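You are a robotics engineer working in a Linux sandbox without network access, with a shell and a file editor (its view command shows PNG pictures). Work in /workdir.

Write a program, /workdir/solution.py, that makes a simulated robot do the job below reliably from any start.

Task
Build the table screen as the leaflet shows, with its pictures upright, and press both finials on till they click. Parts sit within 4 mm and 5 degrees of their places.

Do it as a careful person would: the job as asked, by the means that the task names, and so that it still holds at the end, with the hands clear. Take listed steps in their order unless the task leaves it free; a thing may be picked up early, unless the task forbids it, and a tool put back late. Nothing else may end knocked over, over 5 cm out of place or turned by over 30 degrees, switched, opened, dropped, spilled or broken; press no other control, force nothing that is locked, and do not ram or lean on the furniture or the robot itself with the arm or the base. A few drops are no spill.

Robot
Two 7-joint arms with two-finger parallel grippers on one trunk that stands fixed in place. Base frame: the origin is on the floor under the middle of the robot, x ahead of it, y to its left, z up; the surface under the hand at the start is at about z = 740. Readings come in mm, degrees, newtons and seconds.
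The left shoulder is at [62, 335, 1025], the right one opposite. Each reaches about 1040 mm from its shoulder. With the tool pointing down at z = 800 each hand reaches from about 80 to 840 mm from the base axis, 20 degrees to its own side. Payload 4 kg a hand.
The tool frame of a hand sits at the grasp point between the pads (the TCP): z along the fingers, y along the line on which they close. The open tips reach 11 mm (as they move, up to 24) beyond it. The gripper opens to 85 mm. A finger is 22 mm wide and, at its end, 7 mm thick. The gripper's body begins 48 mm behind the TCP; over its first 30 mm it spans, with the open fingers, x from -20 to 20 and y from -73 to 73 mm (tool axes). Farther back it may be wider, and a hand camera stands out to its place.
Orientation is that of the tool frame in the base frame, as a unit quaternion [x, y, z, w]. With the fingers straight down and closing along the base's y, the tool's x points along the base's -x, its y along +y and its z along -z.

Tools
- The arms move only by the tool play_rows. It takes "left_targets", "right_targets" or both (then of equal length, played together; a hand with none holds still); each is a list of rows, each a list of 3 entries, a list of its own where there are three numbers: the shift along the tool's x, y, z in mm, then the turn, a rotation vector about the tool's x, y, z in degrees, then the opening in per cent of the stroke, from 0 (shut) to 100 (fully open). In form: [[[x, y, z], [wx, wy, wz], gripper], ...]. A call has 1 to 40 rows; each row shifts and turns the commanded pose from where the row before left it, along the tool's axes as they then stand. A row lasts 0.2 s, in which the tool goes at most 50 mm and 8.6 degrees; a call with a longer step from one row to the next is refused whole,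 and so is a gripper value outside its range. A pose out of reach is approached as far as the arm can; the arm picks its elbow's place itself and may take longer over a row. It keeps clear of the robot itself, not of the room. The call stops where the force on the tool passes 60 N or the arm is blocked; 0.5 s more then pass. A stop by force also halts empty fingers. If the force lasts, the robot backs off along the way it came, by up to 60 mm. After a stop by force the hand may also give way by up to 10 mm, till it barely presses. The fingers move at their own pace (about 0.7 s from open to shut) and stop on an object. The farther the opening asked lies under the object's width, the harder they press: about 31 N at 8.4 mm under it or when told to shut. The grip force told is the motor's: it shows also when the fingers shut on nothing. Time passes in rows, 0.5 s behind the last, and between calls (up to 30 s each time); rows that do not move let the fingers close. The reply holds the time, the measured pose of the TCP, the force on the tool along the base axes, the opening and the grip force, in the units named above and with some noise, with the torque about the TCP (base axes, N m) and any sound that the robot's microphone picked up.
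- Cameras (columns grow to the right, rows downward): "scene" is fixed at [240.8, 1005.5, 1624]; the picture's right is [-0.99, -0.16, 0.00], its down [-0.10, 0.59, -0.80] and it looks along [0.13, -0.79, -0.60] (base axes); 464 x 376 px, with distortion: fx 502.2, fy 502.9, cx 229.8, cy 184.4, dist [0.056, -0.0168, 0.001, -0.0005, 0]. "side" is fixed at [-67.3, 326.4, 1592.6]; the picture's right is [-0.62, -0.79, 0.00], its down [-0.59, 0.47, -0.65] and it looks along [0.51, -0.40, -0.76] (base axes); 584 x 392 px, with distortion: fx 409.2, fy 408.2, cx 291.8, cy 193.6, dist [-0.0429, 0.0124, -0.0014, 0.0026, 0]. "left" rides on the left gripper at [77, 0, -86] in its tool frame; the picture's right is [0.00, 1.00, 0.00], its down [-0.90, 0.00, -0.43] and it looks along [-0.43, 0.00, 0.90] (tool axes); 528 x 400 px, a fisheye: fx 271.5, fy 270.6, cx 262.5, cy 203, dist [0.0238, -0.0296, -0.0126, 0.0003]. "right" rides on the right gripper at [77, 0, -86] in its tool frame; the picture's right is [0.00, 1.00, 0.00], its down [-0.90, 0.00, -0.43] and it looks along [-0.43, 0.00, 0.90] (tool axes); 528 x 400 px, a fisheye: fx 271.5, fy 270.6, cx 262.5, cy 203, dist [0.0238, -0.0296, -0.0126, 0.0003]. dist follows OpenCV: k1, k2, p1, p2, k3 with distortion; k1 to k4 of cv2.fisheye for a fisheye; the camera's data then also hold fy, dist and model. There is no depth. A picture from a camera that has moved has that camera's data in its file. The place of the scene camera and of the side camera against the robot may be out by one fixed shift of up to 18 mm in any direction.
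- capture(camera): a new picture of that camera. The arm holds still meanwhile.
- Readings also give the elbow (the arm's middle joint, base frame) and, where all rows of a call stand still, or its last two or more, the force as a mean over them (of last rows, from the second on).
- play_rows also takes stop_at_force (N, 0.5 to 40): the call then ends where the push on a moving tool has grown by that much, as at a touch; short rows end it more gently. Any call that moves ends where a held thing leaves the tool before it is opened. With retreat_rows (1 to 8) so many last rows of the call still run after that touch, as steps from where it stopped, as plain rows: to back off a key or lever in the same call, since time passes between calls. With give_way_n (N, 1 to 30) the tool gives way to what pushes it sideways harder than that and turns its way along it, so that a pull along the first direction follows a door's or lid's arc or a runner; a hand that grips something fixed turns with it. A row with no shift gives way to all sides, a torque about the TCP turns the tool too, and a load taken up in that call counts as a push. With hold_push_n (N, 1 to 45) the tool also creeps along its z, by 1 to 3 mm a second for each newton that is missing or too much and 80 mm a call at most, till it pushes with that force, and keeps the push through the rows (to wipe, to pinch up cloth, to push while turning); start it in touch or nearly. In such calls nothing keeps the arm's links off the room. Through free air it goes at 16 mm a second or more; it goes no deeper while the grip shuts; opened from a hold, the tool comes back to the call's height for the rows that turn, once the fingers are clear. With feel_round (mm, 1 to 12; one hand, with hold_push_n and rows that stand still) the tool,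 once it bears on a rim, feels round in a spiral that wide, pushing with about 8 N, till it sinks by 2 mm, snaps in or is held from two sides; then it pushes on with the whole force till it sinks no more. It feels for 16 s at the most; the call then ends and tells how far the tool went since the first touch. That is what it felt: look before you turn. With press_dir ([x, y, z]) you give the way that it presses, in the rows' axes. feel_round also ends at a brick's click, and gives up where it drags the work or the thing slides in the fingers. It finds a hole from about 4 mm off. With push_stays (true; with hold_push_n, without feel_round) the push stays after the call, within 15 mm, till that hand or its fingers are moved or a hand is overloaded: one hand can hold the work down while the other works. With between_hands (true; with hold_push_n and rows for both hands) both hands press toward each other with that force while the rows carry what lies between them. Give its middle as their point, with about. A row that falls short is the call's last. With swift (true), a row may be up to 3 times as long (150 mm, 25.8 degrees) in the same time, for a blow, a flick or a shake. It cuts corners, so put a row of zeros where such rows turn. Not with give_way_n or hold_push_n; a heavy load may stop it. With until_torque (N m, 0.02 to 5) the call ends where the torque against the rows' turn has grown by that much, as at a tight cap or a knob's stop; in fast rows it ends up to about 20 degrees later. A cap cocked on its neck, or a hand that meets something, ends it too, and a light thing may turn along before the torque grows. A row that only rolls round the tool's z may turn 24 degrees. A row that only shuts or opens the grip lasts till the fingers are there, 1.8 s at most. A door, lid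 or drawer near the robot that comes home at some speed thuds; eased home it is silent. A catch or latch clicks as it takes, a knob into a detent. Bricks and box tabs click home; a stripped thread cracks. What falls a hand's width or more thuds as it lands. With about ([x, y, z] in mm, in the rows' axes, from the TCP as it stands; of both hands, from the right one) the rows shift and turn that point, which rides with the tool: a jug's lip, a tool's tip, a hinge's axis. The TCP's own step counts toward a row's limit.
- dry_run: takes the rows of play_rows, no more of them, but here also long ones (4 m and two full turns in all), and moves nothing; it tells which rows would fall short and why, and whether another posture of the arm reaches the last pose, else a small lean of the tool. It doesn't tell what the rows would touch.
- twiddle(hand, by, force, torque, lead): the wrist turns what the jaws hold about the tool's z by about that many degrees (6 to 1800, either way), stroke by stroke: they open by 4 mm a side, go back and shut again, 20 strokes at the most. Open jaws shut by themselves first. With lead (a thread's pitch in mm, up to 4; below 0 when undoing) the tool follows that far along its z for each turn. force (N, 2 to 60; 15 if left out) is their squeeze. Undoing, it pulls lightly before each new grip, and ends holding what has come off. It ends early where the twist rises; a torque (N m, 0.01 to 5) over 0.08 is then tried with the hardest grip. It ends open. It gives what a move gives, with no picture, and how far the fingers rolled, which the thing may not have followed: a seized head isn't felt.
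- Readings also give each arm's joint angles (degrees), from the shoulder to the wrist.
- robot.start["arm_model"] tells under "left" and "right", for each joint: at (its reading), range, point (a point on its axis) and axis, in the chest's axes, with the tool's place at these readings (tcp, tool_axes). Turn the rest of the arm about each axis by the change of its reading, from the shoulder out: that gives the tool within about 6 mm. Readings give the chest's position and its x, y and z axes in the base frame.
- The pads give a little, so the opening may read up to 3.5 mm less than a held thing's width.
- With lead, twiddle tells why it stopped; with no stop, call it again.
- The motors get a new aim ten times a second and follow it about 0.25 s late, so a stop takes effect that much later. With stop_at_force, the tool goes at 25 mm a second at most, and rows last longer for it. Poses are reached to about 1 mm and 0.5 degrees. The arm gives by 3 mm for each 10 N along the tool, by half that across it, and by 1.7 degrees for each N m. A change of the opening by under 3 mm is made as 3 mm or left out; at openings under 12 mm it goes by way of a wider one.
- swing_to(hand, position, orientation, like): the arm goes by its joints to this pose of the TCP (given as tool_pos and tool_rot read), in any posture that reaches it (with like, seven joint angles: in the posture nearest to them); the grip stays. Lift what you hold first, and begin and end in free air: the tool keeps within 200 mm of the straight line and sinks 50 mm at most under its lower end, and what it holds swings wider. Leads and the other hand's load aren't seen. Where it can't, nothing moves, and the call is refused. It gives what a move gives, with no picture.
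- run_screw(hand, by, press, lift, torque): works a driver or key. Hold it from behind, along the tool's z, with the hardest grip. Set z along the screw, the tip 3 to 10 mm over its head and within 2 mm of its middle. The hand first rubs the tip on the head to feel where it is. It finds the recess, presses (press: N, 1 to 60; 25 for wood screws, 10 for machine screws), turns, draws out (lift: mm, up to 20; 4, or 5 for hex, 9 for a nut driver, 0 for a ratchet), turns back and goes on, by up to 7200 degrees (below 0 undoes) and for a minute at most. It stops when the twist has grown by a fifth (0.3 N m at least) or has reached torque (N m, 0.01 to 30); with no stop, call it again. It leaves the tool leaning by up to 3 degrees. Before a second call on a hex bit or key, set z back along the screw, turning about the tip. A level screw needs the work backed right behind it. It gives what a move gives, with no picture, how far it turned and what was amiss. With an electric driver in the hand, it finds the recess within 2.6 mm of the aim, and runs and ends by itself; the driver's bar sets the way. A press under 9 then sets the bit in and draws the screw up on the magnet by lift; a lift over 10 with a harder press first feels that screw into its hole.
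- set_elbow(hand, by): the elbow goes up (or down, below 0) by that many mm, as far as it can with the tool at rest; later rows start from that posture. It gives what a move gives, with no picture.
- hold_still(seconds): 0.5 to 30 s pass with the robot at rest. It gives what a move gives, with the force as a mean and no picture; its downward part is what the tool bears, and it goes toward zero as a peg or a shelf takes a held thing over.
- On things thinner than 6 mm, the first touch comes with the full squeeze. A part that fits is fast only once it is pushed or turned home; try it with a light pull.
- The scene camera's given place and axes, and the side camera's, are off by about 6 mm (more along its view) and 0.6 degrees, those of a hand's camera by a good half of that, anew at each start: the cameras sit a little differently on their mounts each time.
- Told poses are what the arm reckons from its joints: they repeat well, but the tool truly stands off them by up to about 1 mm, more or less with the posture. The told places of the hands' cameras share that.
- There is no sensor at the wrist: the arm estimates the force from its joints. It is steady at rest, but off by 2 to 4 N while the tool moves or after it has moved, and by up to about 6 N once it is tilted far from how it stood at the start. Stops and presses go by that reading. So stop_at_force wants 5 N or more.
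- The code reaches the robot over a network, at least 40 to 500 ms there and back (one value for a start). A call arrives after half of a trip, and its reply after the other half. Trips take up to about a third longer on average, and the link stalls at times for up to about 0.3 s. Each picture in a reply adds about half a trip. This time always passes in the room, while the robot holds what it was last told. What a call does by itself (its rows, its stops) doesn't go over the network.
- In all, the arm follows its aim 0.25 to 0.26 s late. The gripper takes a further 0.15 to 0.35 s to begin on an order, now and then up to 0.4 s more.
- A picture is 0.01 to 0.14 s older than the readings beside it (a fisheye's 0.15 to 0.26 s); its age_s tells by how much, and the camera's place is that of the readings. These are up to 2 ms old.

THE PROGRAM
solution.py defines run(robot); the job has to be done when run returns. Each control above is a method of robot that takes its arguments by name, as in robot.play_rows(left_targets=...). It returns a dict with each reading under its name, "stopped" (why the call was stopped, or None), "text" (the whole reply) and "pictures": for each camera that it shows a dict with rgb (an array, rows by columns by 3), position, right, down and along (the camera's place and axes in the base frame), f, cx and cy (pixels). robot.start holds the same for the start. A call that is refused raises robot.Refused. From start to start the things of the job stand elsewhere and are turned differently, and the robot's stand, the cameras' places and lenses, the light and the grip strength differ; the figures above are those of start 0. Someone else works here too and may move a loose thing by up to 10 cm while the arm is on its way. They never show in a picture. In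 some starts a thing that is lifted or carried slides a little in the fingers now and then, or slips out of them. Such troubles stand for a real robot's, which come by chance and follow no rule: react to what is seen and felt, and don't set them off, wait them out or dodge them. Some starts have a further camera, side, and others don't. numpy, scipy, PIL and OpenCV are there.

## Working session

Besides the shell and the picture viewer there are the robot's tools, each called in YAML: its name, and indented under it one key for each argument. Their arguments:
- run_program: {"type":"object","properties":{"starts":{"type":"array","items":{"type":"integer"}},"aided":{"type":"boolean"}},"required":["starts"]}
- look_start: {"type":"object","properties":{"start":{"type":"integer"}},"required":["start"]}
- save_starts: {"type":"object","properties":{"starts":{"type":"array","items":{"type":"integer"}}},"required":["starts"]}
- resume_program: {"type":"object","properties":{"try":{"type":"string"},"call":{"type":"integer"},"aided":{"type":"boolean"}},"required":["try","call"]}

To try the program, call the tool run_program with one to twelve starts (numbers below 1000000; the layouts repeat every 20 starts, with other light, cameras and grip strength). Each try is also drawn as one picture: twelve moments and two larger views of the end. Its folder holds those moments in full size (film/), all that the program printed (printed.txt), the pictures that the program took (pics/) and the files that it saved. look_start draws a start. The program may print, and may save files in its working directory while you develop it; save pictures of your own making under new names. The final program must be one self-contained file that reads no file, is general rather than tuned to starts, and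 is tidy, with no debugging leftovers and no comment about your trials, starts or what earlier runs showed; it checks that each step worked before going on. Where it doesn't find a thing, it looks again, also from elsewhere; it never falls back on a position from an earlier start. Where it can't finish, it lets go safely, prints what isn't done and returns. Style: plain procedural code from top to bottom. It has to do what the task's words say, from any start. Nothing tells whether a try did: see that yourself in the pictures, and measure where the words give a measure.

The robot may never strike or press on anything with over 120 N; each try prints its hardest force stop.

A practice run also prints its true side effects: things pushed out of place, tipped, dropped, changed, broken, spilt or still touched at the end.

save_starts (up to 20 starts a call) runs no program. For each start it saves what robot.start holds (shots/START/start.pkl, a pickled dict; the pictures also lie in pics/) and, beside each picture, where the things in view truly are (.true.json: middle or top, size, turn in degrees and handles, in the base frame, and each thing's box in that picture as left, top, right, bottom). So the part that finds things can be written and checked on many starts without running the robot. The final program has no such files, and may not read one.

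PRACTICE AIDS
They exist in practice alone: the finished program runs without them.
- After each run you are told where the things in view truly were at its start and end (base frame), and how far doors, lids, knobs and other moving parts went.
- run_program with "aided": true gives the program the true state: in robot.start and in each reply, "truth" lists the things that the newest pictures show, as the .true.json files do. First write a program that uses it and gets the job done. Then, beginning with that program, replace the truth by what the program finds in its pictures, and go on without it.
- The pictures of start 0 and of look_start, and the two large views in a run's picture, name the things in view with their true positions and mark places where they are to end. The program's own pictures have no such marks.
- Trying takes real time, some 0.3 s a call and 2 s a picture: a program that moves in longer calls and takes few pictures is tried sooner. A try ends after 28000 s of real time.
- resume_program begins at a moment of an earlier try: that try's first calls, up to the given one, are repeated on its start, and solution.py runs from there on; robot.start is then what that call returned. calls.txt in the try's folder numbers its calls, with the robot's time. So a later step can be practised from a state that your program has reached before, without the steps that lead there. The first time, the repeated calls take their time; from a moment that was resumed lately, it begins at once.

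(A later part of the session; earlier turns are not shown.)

View /workdir/v/a.png

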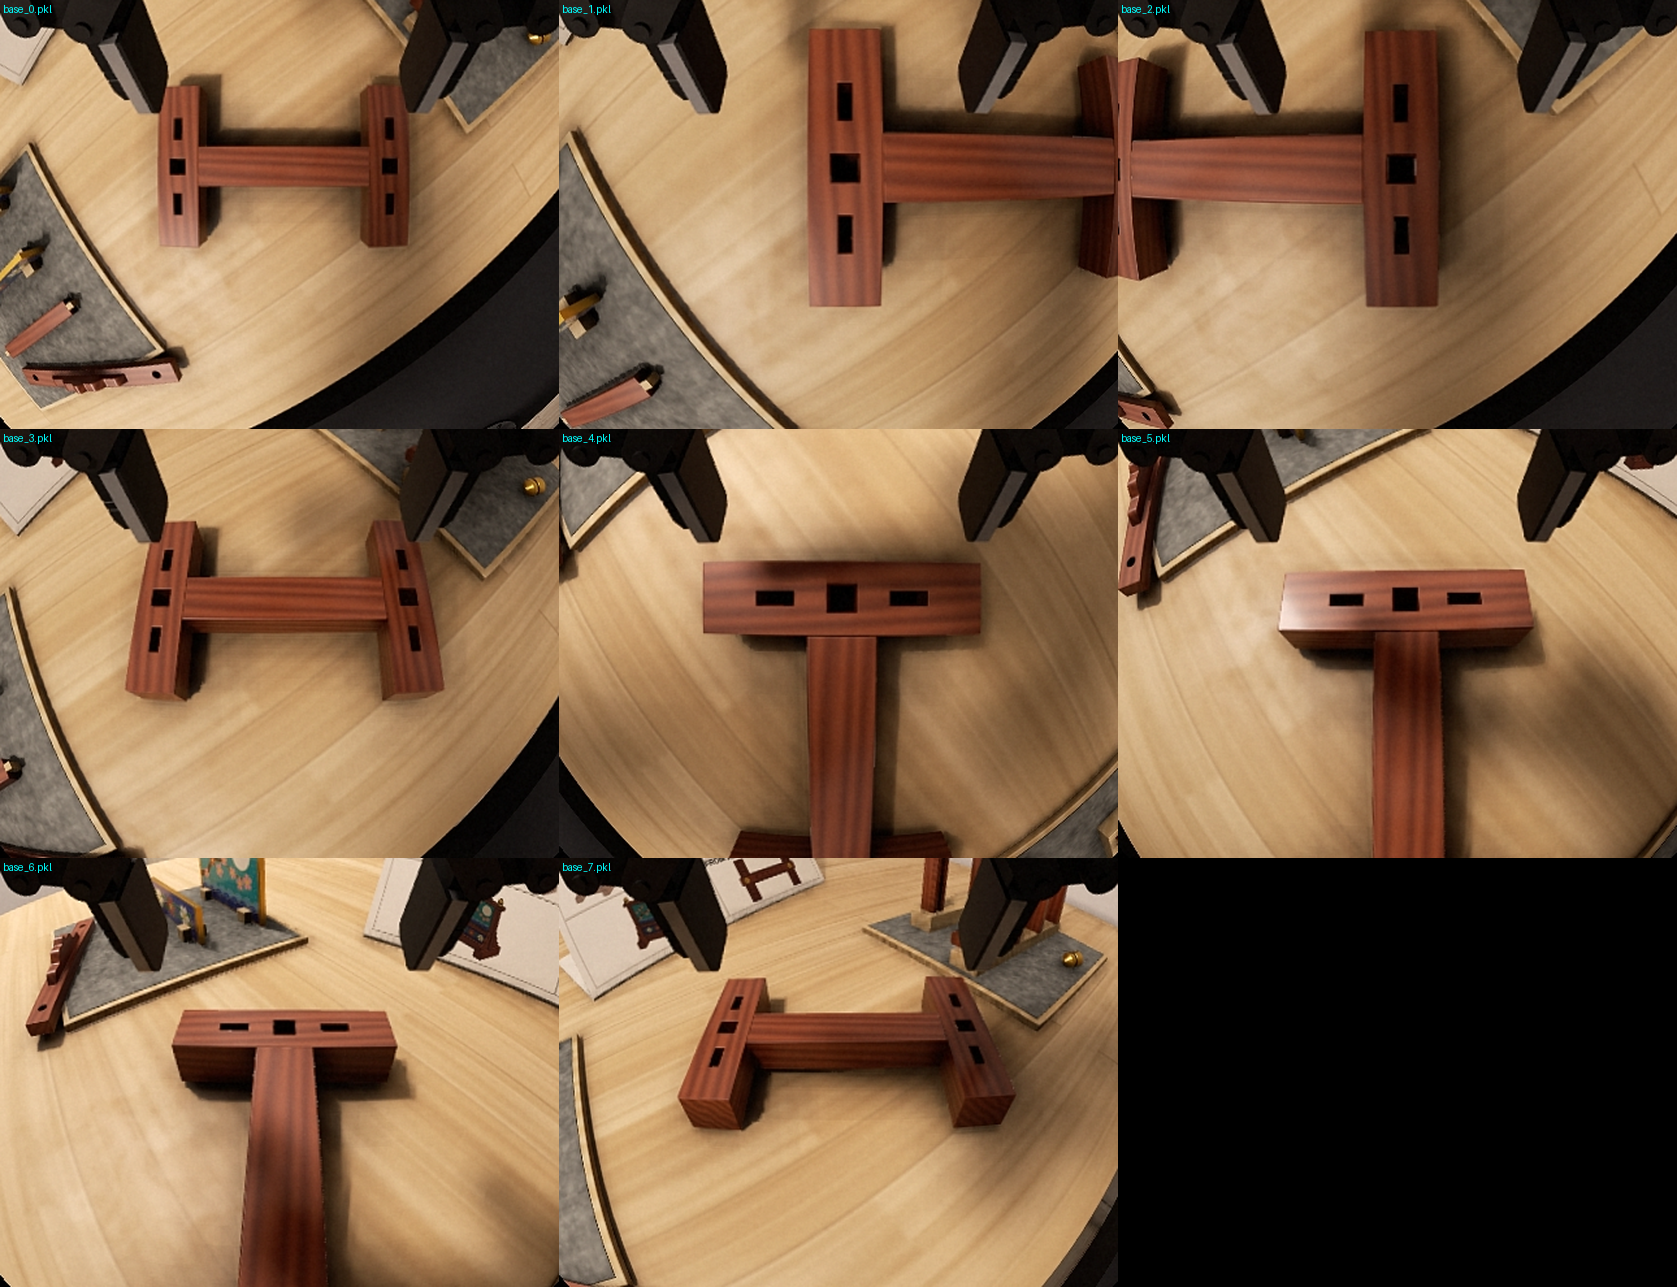

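View /workdir/v/b.png

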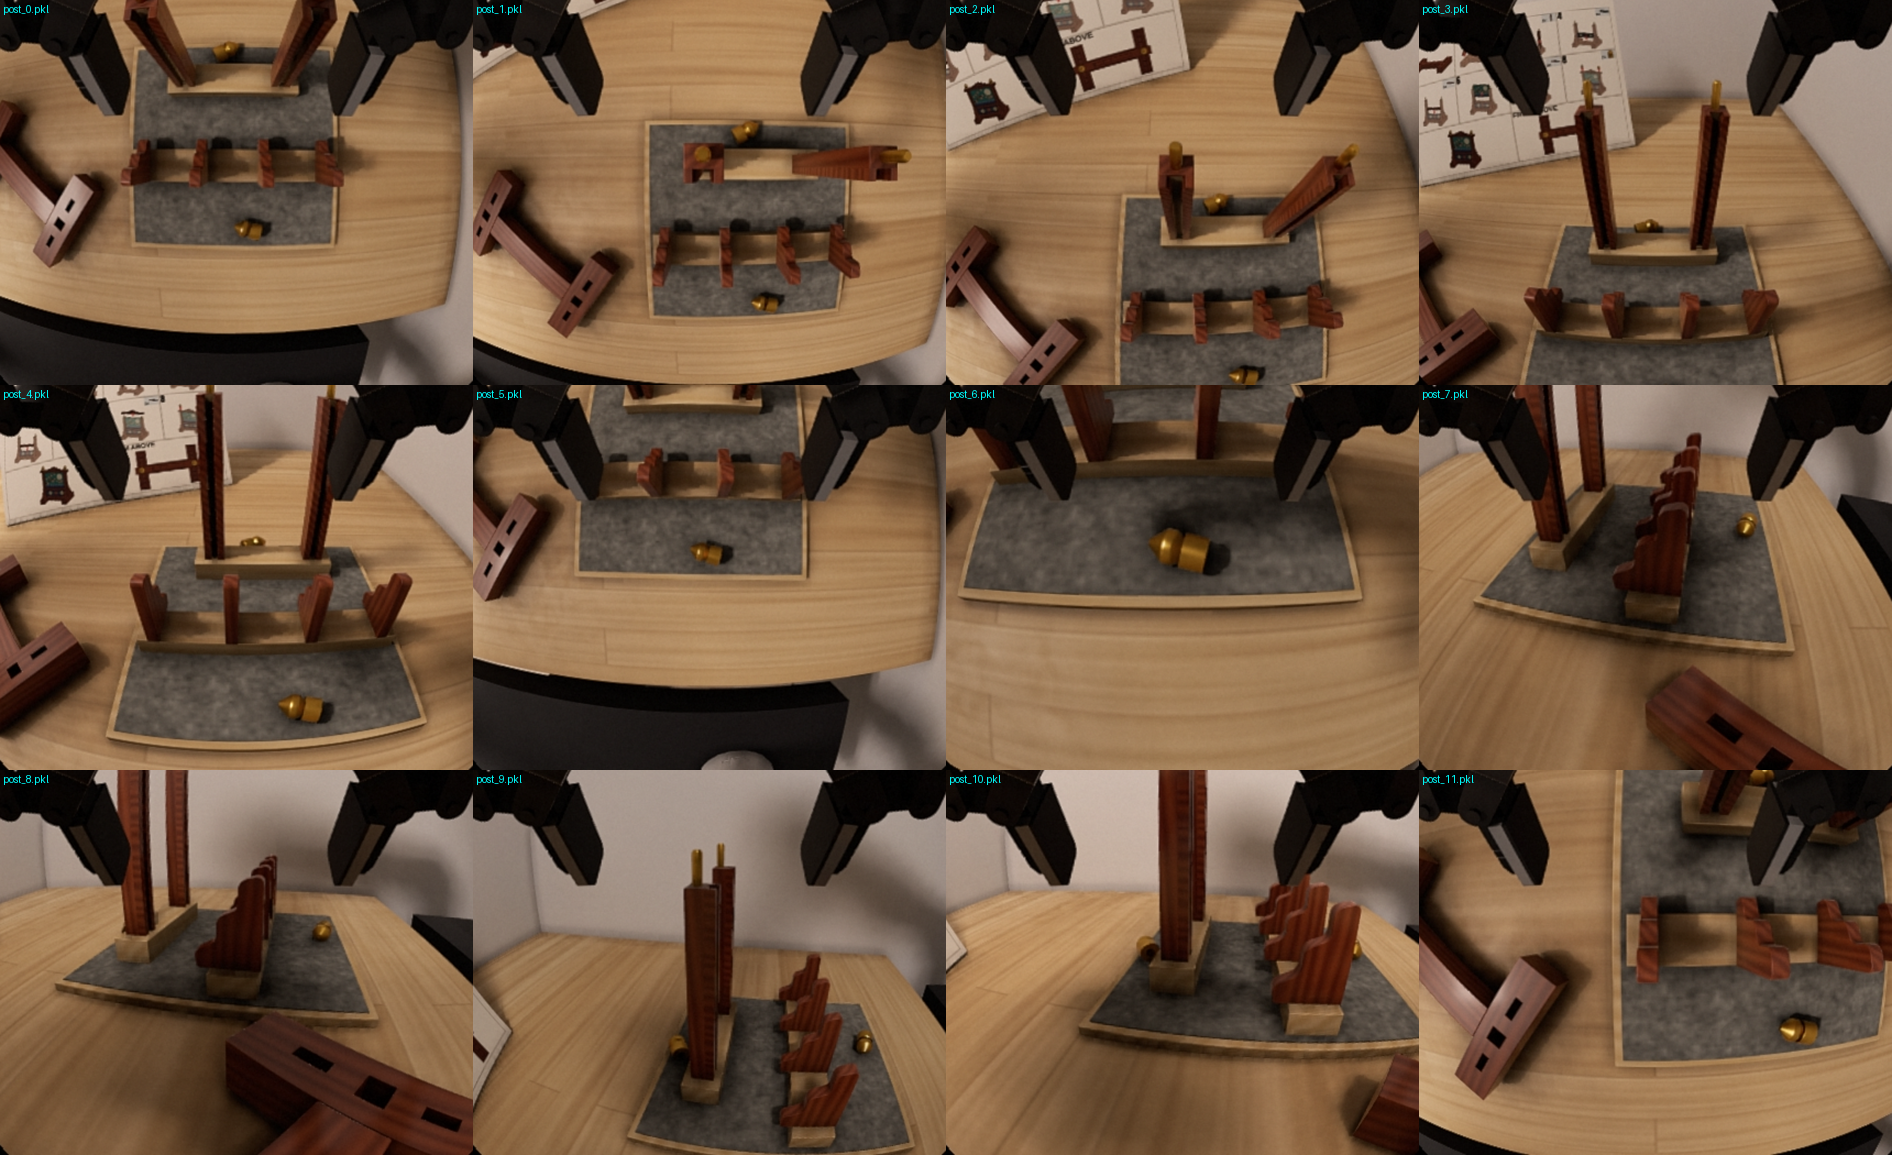

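View /workdir/v/c.png

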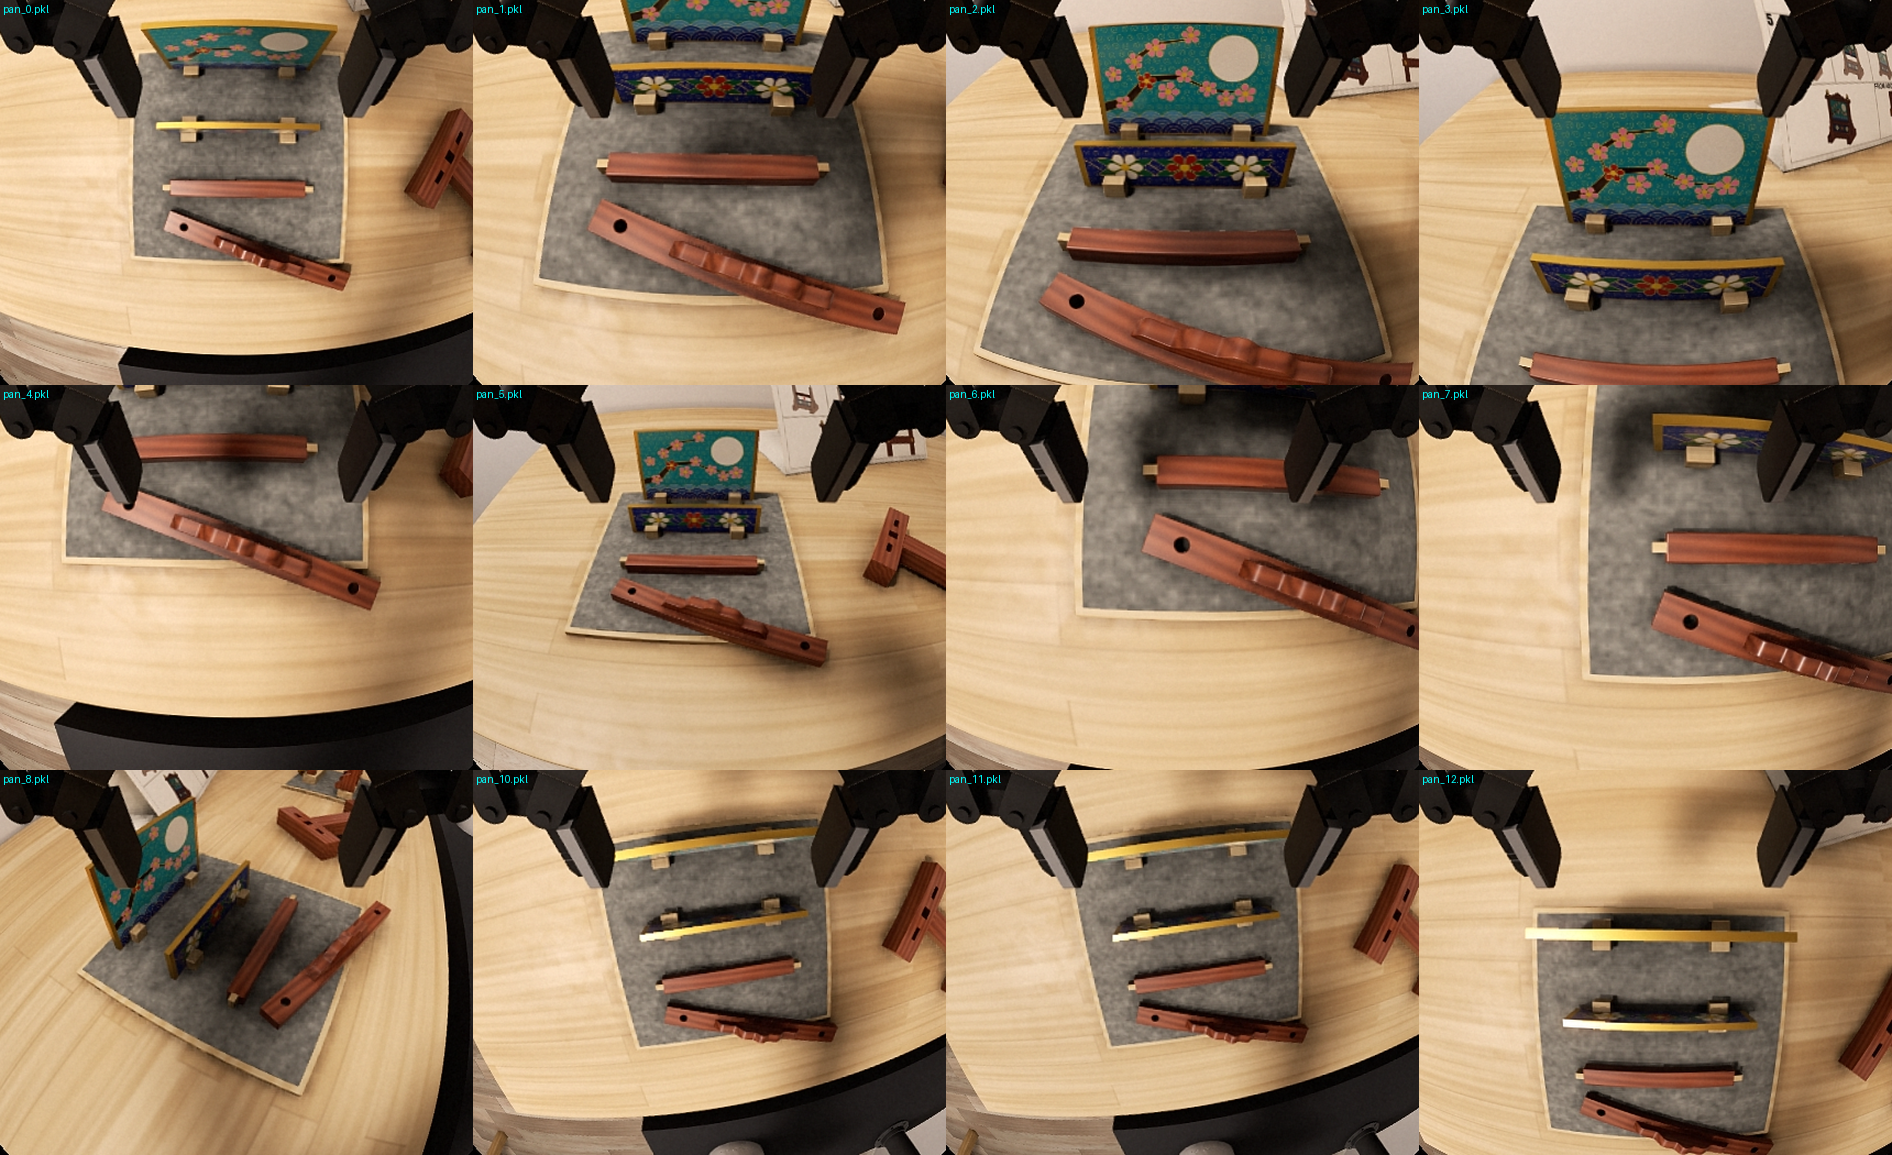

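```bash
cd /workdir; ls -l --time-style=full-iso runs/005_start0/{base_0.pkl,post_11.pkl,film.png,solution.py}; head -5 runs/005_start0/calls.txt | cut -c1-300; python3 - <<'E'
import pickle,numpy as np
np.set_printoptions(precision=2,suppress=True,linewidth=200)
for i in range(0,20,3):
    s=pickle.load(open(f'shots/{i}/start.pkl','rb'))
    for h in ('left','right'):
        p=s['pictures'][h]
        from scipy.spatial.transform import Rotation as Rot
        R=Rot.from_quat(s[h+'_tool_rot']).as_matrix()
        print(i,h,p['rgb'].shape,p['f'],p['fy'],p['cx'],p['cy'],p['dist'],R.T@(p['position']-s[h+'_tool_pos']),R.T@p['along']*100,R.T@p['right']*100,s['arm_model'][h]['point'][0],s[h+'_joint angles'])
E
python3 tools/mont.py shots/{0,1,2,3,4,5,6,7,8,9,10,11}/pics/000_right.png -c 4 -s 0.9
```

```text
-rw-r--r-- 1 agent agent  636514 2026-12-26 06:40:50.713373513 +0000 runs/005_start0/base_0.pkl
-rw-r--r-- 1 agent agent 1360873 1970-01-01 00:00:00.000000000 +0000 runs/005_start0/film.png
-rw-r--r-- 1 agent agent  636515 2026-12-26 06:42:15.714705121 +0000 runs/005_start0/post_11.pkl
-rw-r--r-- 1 agent agent    3446 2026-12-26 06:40:47.426347502 +0000 runs/005_start0/solution.py
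1 1.8 s play_rows
2 1.8 s capture
3 3.2 s play_rows
4 3.3 s capture
5 4.7 s play_rows
0 left (400, 528, 3) 271.5 270.6 262.5 203.0 [ 0.02 -0.03 -0.01  0.  ] [ 76.1  -0.3 -84.7] [-43.13   0.06  90.23] [  0.03 100.    -0.05] [60.0, 330.0, -128.4] [26.4, 36.6, -10.0, 43.5, 6.1, 100.2, 146.6]
0 right (400, 528, 3) 271.5 270.6 262.5 203.0 [ 0.02 -0.03 -0.01  0.  ] [ 75.9   -0.49 -85.9 ] [-43.04   0.12  90.26] [ -0.06 100.    -0.16] [60.0, -330.0, -128.4] [-49.2, 33.2, -87.6, 87.8, 33.3, 90.6, 142.7]
3 left (400, 528, 3) 271.5 270.6 262.5 203.0 [ 0.02 -0.03 -0.01  0.  ] [ 76.6   -0.58 -85.3 ] [-43.05  -0.14  90.25] [  0.06 100.     0.19] [60.0, 330.0, -128.4] [47.0, 18.0, 3.7, 72.0, -1.1, 90.1, 136.4]
3 right (400, 528, 3) 271.5 270.6 262.5 203.0 [ 0.02 -0.03 -0.01  0.  ] [ 76.5  -0.7 -86. ] [-43.13  -0.06  90.22] [ -0.05 100.     0.04] [60.0, -330.0, -128.4] [-46.1, 32.1, -84.1, 85.8, 31.9, 90.3, 143.3]
6 left (400, 528, 3) 271.5 270.6 262.5 203.0 [ 0.02 -0.03 -0.01  0.  ] [ 76.9   0.  -85.6] [-43.08   0.09  90.25] [  0.04 100.    -0.09] [60.0, 330.0, -128.4] [7.7, 21.4, -31.4, 82.1, 11.1, 79.7, 140.7]
6 right (400, 528, 3) 271.5 270.6 262.5 203.0 [ 0.02 -0.03 -0.01  0.  ] [ 77.43  -0.1  -85.96] [-43.01   0.16  90.29] [  0.04 100.    -0.17] [60.0, -330.0, -128.4] [24.1, 39.5, 66.2, 75.7, -35.7, 86.7, -141.4]
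9 left (400, 528, 3) 271.5 270.6 262.5 203.0 [ 0.02 -0.03 -0.01  0.  ] [ 76.5   0.1 -85.3] [-42.9   -0.22  90.33] [ -0.06 100.     0.21] [60.0, 330.0, -128.4] [19.5, 24.4, -20.6, 79.9, 8.5, 77.2, 139.7]
9 right (400, 528, 3) 271.5 270.6 262.5 203.0 [ 0.02 -0.03 -0.01  0.  ] [ 76.1   0.1 -86.3] [-42.85  -0.24  90.35] [ -0.06 100.     0.23] [60.0, -330.0, -128.4] [19.2, 39.9, 64.5, 75.1, -35.4, 86.0, -138.2]
12 left (400, 528, 3) 271.5 270.6 262.5 203.0 [ 0.02 -0.03 -0.01  0.  ] [ 76.6   -0.77 -85.3 ] [-43.02   0.16  90.27] [  0.04 100.    -0.16] [60.0, 330.0, -128.4] [25.5, 38.3, -15.4, 48.6, 9.4, 94.1, 142.9]
12 right (400, 528, 3) 271.5 270.6 262.5 203.0 [ 0.02 -0.03 -0.01  0.  ] [ 75.93  -0.85 -84.85] [-42.92  -0.1   90.33] [ -0.1  100.     0.06] [60.0, -330.0, -128.4] [-51.7, 31.1, -87.8, 86.2, 31.2, 92.1, 145.6]
15 left (400, 528, 3) 271.5 270.6 262.5 203.0 [ 0.02 -0.03 -0.01  0.  ] [ 77.4    0.15 -85.1 ] [-42.96   0.02  90.3 ] [ -0.08 100.    -0.07] [60.0, 330.0, -128.4] [-9.9, 20.6, -49.1, 86.8, 15.7, 79.8, 139.7]
15 right (400, 528, 3) 271.5 270.6 262.5 203.0 [ 0.02 -0.03 -0.01  0.  ] [ 77.7    0.47 -85.9 ] [-43.04  -0.05  90.26] [  0.04 100.     0.08] [60.0, -330.0, -128.4] [-45.9, 32.2, -84.1, 85.9, 32.0, 90.2, 143.1]
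18 left (400, 528, 3) 271.5 270.6 262.5 203.0 [ 0.02 -0.03 -0.01  0.  ] [ 76.7    0.65 -85.3 ] [-43.     0.13  90.28] [ -0.15 100.    -0.22] [60.0, 330.0, -128.4] [19.7, 35.0, -20.2, 50.5, 11.5, 96.0, 144.8]
18 right (400, 528, 3) 271.5 270.6 262.5 203.0 [ 0.02 -0.03 -0.01  0.  ] [ 76.1    0.38 -85.9 ] [-43.01   0.23  90.28] [ -0.14 100.    -0.32] [60.0, -330.0, -128.4] [44.6, 21.2, 68.4, 95.6, -20.1, 77.0, -152.9]
```

View /workdir/v/a.png

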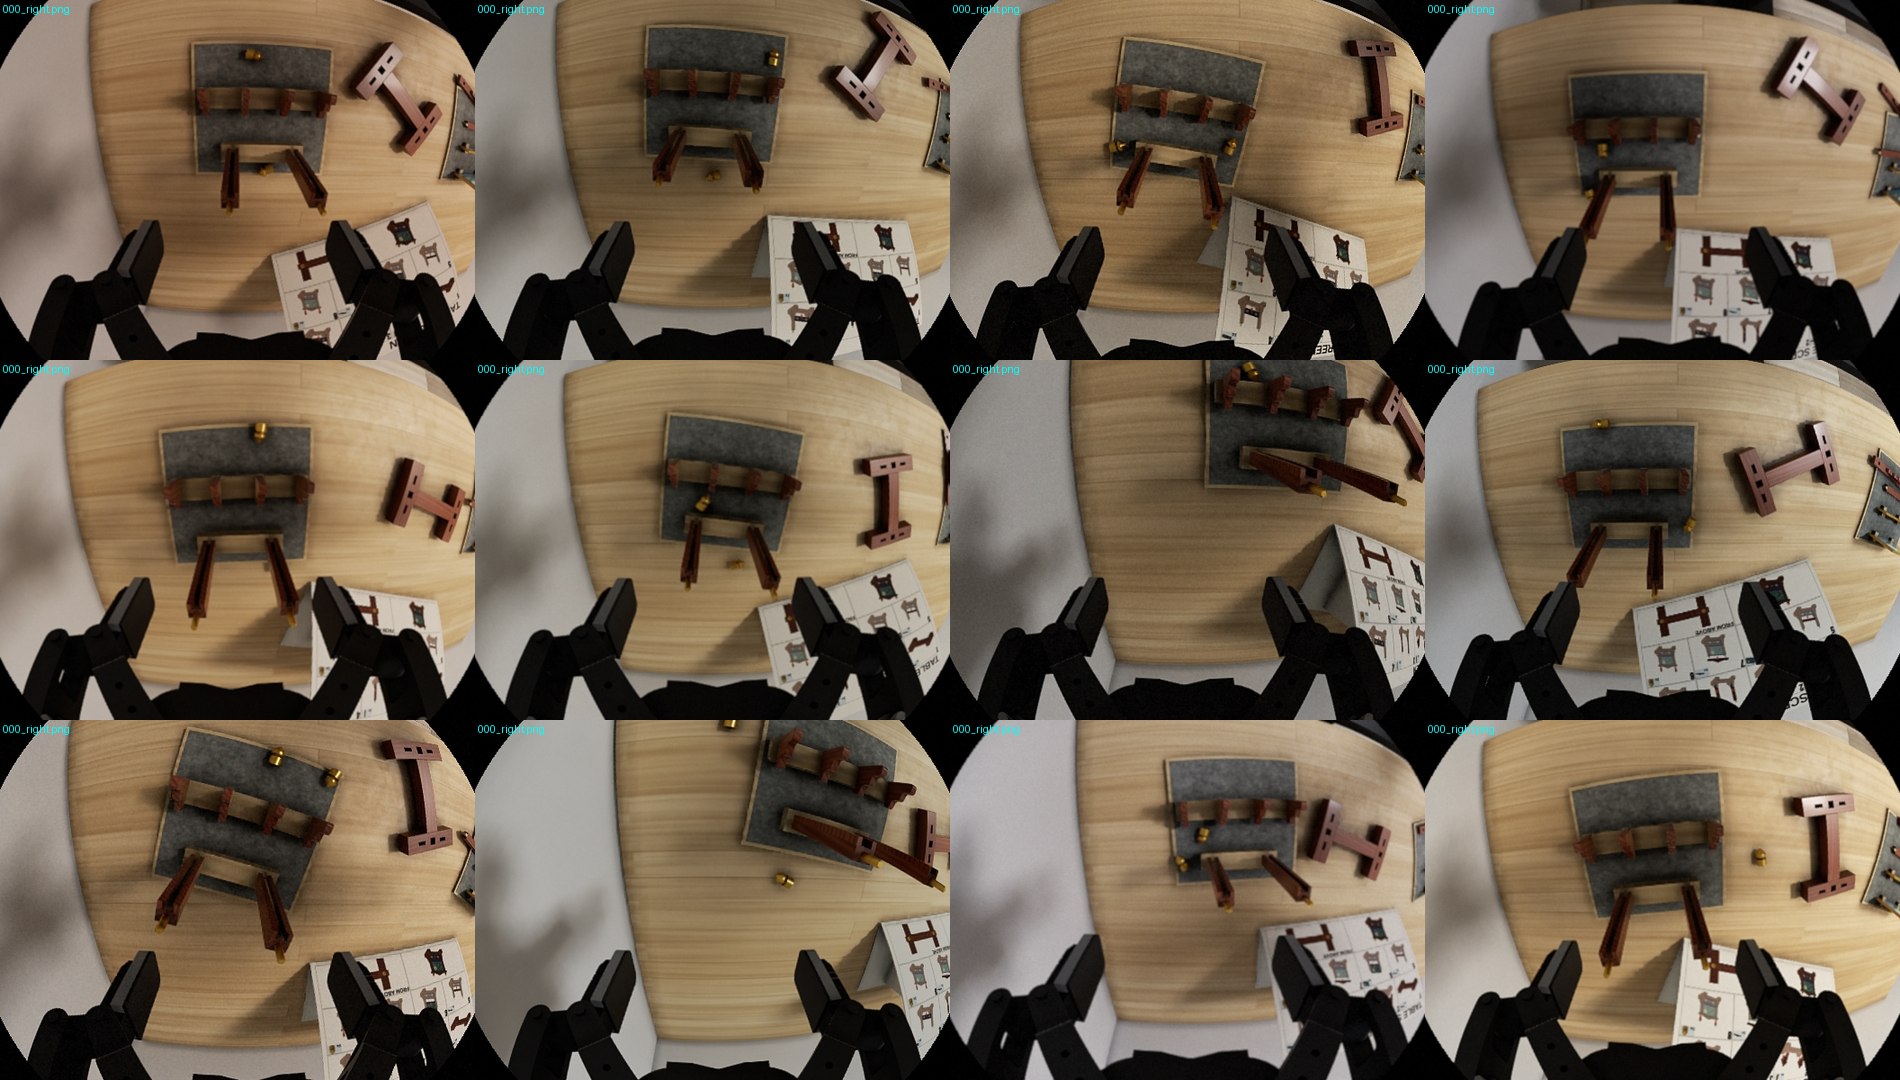

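```bash
cd /workdir; cat > tools/kin0.py <<'E'
import numpy as np,pickle
from scipy.spatial.transform import Rotation as Rot
class Arm:
    def __init__(s,start,h):
        m=start['arm_model'][h]; s.q0=np.radians(m['at']); s.lim=np.radians(m['range'])
        C=np.array(start['chest axes']).T; c=np.array(start['chest position'])
        s.P=np.array(m['point'])@C.T+c; s.A=np.array(m['axis'])@C.T; s.A/=np.linalg.norm(s.A,axis=1)[:,None]
        s.p=C@np.array(m['tcp'])+c; s.R=C@np.array(m['tool_axes']).T
    def fk(s,q):
        R=np.eye(3);t=np.zeros(3);P=[];A=[]
        for i in range(7):
            P.append(R@s.P[i]+t);A.append(R@s.A[i])
            Q=Rot.from_rotvec(s.A[i]*(q[i]-s.q0[i])).as_matrix()
            t=t+R@(s.P[i]-Q@s.P[i]); R=R@Q
        return R@s.p+t,R@s.R,np.array(P),np.array(A)
E
python3 - <<'E'
import sys; sys.path.insert(0,'tools')
from kin0 import *
np.set_printoptions(precision=2,suppress=True,linewidth=200)
s=pickle.load(open('shots/0/start.pkl','rb'))
for h in('left','right'):
    a=Arm(s,h); p,R,P,A=a.fk(np.zeros(7)); print(h,p,'\n',R,'\n',np.c_[P,A])
    for i in (3,6,9):
        t=pickle.load(open(f'shots/{i}/start.pkl','rb')); p,R,P,A=a.fk(np.radians(t[h+'_joint angles'])); print(p-t[h+'_tool_pos'],P[3]-t[h+'_elbow'])
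for n in ['base_%d'%i for i in range(8)]+['post_%d'%i for i in range(0,12,2)]:
    r=pickle.load(open(f'runs/005_start0/{n}.pkl','rb')); p=list(r['pictures'].values())[0]; t,R=r['pose']
    print(n,R.T@(p['position']-t),R.T@p['along']*100,R.T@p['right']*100,p['age_s'])
E
```

```text
left [  59.78  328.65 2069.4 ] 
 [[-1.  0.  0.]
 [-0. -1. -0.]
 [ 0. -0.  1.]] 
 [[  59.87  330.02  896.4     0.      0.     -1.  ]
 [  59.88  335.39 1024.8    -0.      1.      0.  ]
 [  59.85  341.73 1235.17    0.      0.      1.  ]
 [  59.86  335.37 1445.5    -0.      1.      0.  ]
 [  59.86  329.01 1653.93    0.     -0.      1.  ]
 [  59.84  328.87 1759.9    -0.      1.      0.  ]
 [  59.84  328.68 1927.4     0.     -0.      1.  ]]
[-0.07 -0.17 -0.22] [-0.24  0.16 -0.21]
[-0.42  0.11 -0.31] [-0.13  0.06 -0.39]
[-0.34 -0.26 -0.27] [-0.29  0.19 -0.04]
right [  60.1  -328.73 2069.48] 
 [[-1.  0.  0.]
 [-0. -1. -0.]
 [ 0. -0.  1.]] 
 [[  60.13 -329.98  896.4     0.      0.      1.  ]
 [  60.11 -335.37 1024.8    -0.      1.      0.  ]
 [  60.08 -341.69 1235.19    0.      0.     -1.  ]
 [  60.04 -335.32 1445.6    -0.      1.      0.  ]
 [  60.06 -328.94 1654.02   -0.     -0.     -1.  ]
 [  60.1  -328.81 1759.98   -0.      1.      0.  ]
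 [  60.1  -328.66 1927.38   -0.      0.     -1.  ]]
[0.32 0.12 0.15] [ 0.49  0.18 -0.24]
[-0.65  0.42  0.17] [-0.6   0.   -0.18]
[ 0.02 -0.16 -0.07] [ 0.06 -0.03 -0.03]
base_0 [ 75.74  -0.1  -85.44] [-43.07   0.06  90.25] [  0.1  100.    -0.02] 0.208
base_1 [ 75.86   0.42 -85.33] [-43.02   0.18  90.28] [ 0.11 99.99 -0.15] 0.21
base_2 [ 75.83   0.07 -84.98] [-43.14  -0.05  90.22] [ -0.   100.     0.05] 0.207
base_3 [ 76.41   0.62 -84.7 ] [-43.13  -0.03  90.22] [ -0.16 100.    -0.05] 0.184
base_4 [ 76.    -0.72 -85.23] [-42.96   0.08  90.31] [  0.06 100.    -0.06] 0.187
base_5 [ 76.66  -0.76 -84.96] [-43.13   0.05  90.23] [ -0.06 100.    -0.08] 0.212
base_6 [ 76.74  -0.91 -85.31] [-43.     0.06  90.28] [  0.08 100.    -0.03] 0.211
base_7 [ 76.54   0.04 -84.53] [-43.06   0.21  90.26] [  0.01 100.    -0.23] 0.187
post_0 [ 75.6   -0.99 -86.2 ] [-43.12   0.17  90.23] [  0.05 100.    -0.17] 0.186
post_2 [ 76.07  -0.73 -85.45] [-43.17   0.02  90.2 ] [ -0.01 100.    -0.03] 0.201
post_4 [ 76.22  -0.46 -85.16] [-43.18  -0.01  90.2 ] [ -0.02 100.     0.  ] 0.205
post_6 [ 76.17  -0.63 -85.75] [-43.21   0.06  90.18] [  0.03 100.    -0.05] 0.19
post_8 [ 76.     0.55 -85.34] [-42.8    0.08  90.38] [ -0.12 100.    -0.13] 0.195
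post_10 [ 76.83   0.49 -85.11] [-43.02  -0.12  90.28] [ -0.09 100.     0.07] 0.182
```

```bash
cd /workdir; cat tools/lib0.py > solution.py; cat >> solution.py <<'E'
def run(robot):
    np.set_printoptions(precision=2,suppress=True,linewidth=200)
    note(robot.start)
    h='left'
    def show(tag,r):
        note(r); p,R=pose(h); print(tag,r['time_s'],p,np.degrees(Rot.from_matrix(R@DOWN.T).as_rotvec()),r[h+'_ft_force'],r[h+'_gripper_width'])
    def cap(name=None,hh=None):
        r=robot.capture(camera=hh or h); p=r['pictures'][hh or h]; print('   cam',p['position'],p['along']*100)
        if name: r['pose']=pose(hh or h); r['other']=pose('left' if hh=='right' else 'right'); pickle.dump(r,open(name+'.pkl','wb'))
    r=move(robot,h,[450,130,900],DOWN); show('moved',r); cap()
    for i in range(2): show('hold',robot.hold_still(seconds=0.5)); cap()
    print(S['r']['text'])
    for i in range(3): show('zero',robot.play_rows(left_targets=[[[0,0,0],[0,0,0],100]]*2))
    cap()
    for i in range(5): show('step',robot.play_rows(left_targets=[[[0.3,0.3,0.3],[0,0,0],100]])); cap()
    for i in range(3): show('back',robot.play_rows(left_targets=[[[-0.5,-0.5,-0.5],[0,0,0],100]])); cap()
    cap('g100')
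    for g in (75,50,25,12,0):
        show('g%d'%g,robot.play_rows(left_targets=[[[0,0,0],[0,0,0],g]])); robot.hold_still(seconds=0.5); cap('g%d'%g)
    print(robot.dry_run(left_targets=[[[0,0,0],[0,0,90],100]]))
    print(robot.dry_run(left_targets=[[[0,0,0],[0,0,-90],100]]))
    # right camera looks at left gripper
    move(robot,'left',[450,150,1000],DOWN)
    R=Rz(90)@Ry(-55)@DOWN
    r=note(robot.swing_to(hand='right',position=[450,-130,1060],orientation=list(Rot.from_matrix(R).as_quat())))
    print(r['right_joint angles'])
    for k,yaw in enumerate((0,90,180)):
        move(robot,'left',[450,150,1000],Rz(yaw)@DOWN,g=100 if k<2 else 0); cap('grip%d'%k,'right')
E
```

```text
(no output)
```

run_program:
  starts: [0]

```text
start 0: the program ran to its end; ended at 46 s after 52 calls; force stops 0; side effects: none; picture: runs/006_start0/film.png
truly, at the start (base frame, mm): screen base middle [389.0, -7.0, 756.0], turned -127.0 degrees; carved brace middle [415.0, -182.0, 789.0], turned -90.0 degrees; carved brace middle [414.0, -244.0, 789.0], turned -90.0 degrees; carved brace middle [414.0, -306.0, 789.0], turned -90.0 degrees; carved brace middle [414.0, -368.0, 789.0], turned -90.0 degrees; grooved post middle [503.0, -225.0, 851.0], turned 180.0 degrees; grooved post middle [502.0, -325.0, 851.0], turned 180.0 degrees; narrow panel middle [466.0, 300.0, 769.0], turned -91.0 degrees; middle rail middle [406.0, 301.0, 756.0], turned -91.0 degrees; plum blossom panel middle [536.0, 298.0, 801.0], turned -91.0 degrees; top rail middle [336.0, 278.0, 767.0], turned 69.0 degrees; brass finial middle [340.0, -290.0, 758.0], turned 74.0 degrees; brass finial middle [539.0, -268.0, 758.0], turned -62.0 degrees; post board middle [433.0, -275.0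, 755.0], turned -90.0 degrees; screen leaflet middle [776.0, -10.0, 873.0], turned -71.0 degrees
truly, at the end (base frame, mm): screen base middle [389.0, -7.0, 756.0], turned -127.0 degrees; carved brace middle [415.0, -182.0, 789.0], turned -90.0 degrees; carved brace middle [414.0, -244.0, 789.0], turned -90.0 degrees; carved brace middle [414.0, -306.0, 789.0], turned -90.0 degrees; carved brace middle [414.0, -368.0, 789.0], turned -90.0 degrees; grooved post middle [503.0, -225.0, 851.0], turned 180.0 degrees; grooved post middle [502.0, -325.0, 851.0], turned 180.0 degrees; narrow panel middle [466.0, 300.0, 769.0], turned -91.0 degrees; middle rail middle [406.0, 301.0, 756.0], turned -91.0 degrees; plum blossom panel middle [536.0, 298.0, 801.0], turned -91.0 degrees; top rail middle [336.0, 278.0, 767.0], turned 69.0 degrees; brass finial middle [340.0, -290.0, 758.0], turned 74.0 degrees; brass finial middle [539.0, -268.0, 758.0], turned -62.0 degrees; panel board middle [441.0, 300.0, 751.0], turned -91.0 degrees; post board middle [433.0, -275.0, 755.0], turned -90.0 degrees; screen leaflet middle [776.0, -10.0, 873.0], turned -71.0 degrees
_force: [0.0, -0.3, -0.4]
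right_mean force: [0.08, -0.3, -0.39]
right_moment: [0.05, 0.04, 0.0]
right_gripper_width: 85.1
right_grip_force: 0.0
right_joint angles: [-49.2, 33.2, -87.6, 87.8, 33.3, 90.7, 142.7]
right_elbow: [198.0, -508.0, 1379.9]
chest position: [0.0, 0.0, 1024.8]
chest axes: [[1.0, 0.0, 0.0], [0.0, 1.0, 0.0], [0.0, 0.0, 1.0]]
zero 5.2 [449.8 130.6 899.8] [0. 0. 0.] [0.4, -0.9, 0.6] 85.1
zero 6.2 [449.8 130.6 899.8] [0. 0. 0.] [0.4, -1.0, 0.5] 85.1
zero 7.3 [449.8 130.6 899.8] [0. 0. 0.] [0.4, -1.0, 0.5] 85.1
   cam [373.6 130.3 984.9] [ 43.12   0.06 -90.23]
step 8.1 [449.8 130.6 899.8] [0. 0. 0.] [0.4, -1.0, 0.5] 85.1
   cam [373.6 130.3 984.9] [ 43.11   0.07 -90.23]
step 9.0 [449.9 130.4 898.9] [0. 0. 0.] [0.8, -0.7, 0.7] 85.1
   cam [373.8 130.3 984. ] [ 43.1    0.07 -90.24]
step 9.9 [449.9 130.4 898.9] [0. 0. 0.] [0.7, -0.7, 0.7] 85.1
   cam [373.8 130.3 984. ] [ 43.11   0.07 -90.24]
step 10.8 [448.6 131.  898.9] [0. 0. 0.] [0.3, -0.9, 0.3] 85.1
   cam [372.3 131.1 983.9] [ 43.17   0.04 -90.2 ]
step 11.6 [448.7 131.2 898.1] [0. 0. 0.] [0.5, -1.0, 0.4] 85.1
   cam [372.5 131.1 982.7] [ 43.12   0.08 -90.23]
back 12.5 [448.8 131.4 899. ] [0. 0. 0.] [0.1, -1.3, 0.4] 85.1
   cam [372.5 131.3 984. ] [ 43.14   0.04 -90.21]
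back 13.3 [449.9 130.6 898.8] [0. 0. 0.] [-1.0, -0.7, -0.1] 85.1
   cam [373.6 130.3 984. ] [ 43.11   0.06 -90.24]
back 14.2 [449.9 130.5 899.9] [0. 0. 0.] [-1.3, -0.5, 0.0] 85.1
   cam [373.7 130.4 985.1] [ 43.12   0.09 -90.22]
   cam [373.7 130.4 985.1] [ 43.13   0.08 -90.22]
g75 15.6 [450.1 130.2 900. ] [0. 0. 0.] [-0.2, -1.1, -0.1] 64.4
   cam [373.9 130.  985.2] [ 43.13   0.09 -90.22]
g50 17.9 [450.1 130.2 900. ] [0. 0. 0.] [-0.2, -1.1, -0.1] 42.2
   cam [373.9 130.  985.2] [ 43.12   0.09 -90.22]
g25 20.4 [450.1 130.2 900. ] [0. 0. 0.] [-0.3, -1.1, -0.1] 21.1
   cam [373.9 130.  985.2] [ 43.12   0.1  -90.23]
g12 22.9 [450.1 130.2 900. ] [0. 0. 0.] [-0.3, -1.2, -0.1] 10.6
   cam [373.9 130.  985.2] [ 43.12   0.1  -90.23]
g0 25.3 [450.1 130.2 900. ] [0. 0. 0.] [-0.3, -1.2, -0.1] 0.0
   cam [373.9 130.  985.2] [ 43.12   0.1  -90.23]
{'stopped': None, 'text': 'every row is in reach', 'every row is in reach': '', 'pictures': {}}
{'stopped': None, 'text': 'every row is in reach', 'every row is in reach': '', 'pictures': {}}
[-6.2, 19.1, 2.1, 106.6, -57.0, 76.4, -55.4]
   cam [ 451.1 -245.  1046.9] [ -0.38  98.56 -16.92]
   cam [ 451.1 -245.1 1046.9] [ -0.38  98.56 -16.91]
   cam [ 451.1 -245.1 1046.9] [ -0.38  98.56 -16.91]
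```

```bash
cd /workdir; d=runs/006_start0; head -20 $d/printed.txt; python3 tools/mont.py $d/grip{0,1,2}.pkl $d/g{100,25,0}.pkl -r 180 -s 1.2 -c 3
```

```text
moved 1.8 [450.  130.5 899.6] [-0.11 -0.11  0.  ] [0.5, -0.8, 0.7] 85.1
   cam [373.2 130.6 984.6] [ 43.11   0.06 -90.23]
hold 3.0 [449.8 130.6 899.8] [0. 0. 0.] [0.5, -0.9, 0.5] 85.1
   cam [373.5 130.3 984.9] [ 43.11   0.07 -90.23]
hold 4.2 [449.8 130.6 899.8] [0. 0. 0.] [0.4, -0.9, 0.5] 85.1
   cam [373.6 130.3 984.9] [ 43.12   0.06 -90.23]
time_s: 4.2
left_tool_pos: [449.8, 130.6, 899.8]
left_tool_rot: [0.0, 1.0, 0.0, 0.0]
left_ft_force: [0.4, -0.9, 0.5]
left_mean force: [0.44, -0.95, 0.54]
left_moment: [0.11, 0.08, 0.05]
left_gripper_width: 85.1
left_grip_force: 0.0
left_joint angles: [19.5, 27.2, -10.6, 100.6, 6.1, 52.7, 147.3]
left_elbow: [242.0, 270.9, 1398.9]
right_tool_pos: [443.9, -312.5, 1077.3]
right_tool_rot: [-0.003, 1.0, -0.002, 0.0]
right_ft_force: [0.0, -0.3, -0.4]
right_mean force: [0.08, -0.3, -0.39]
```

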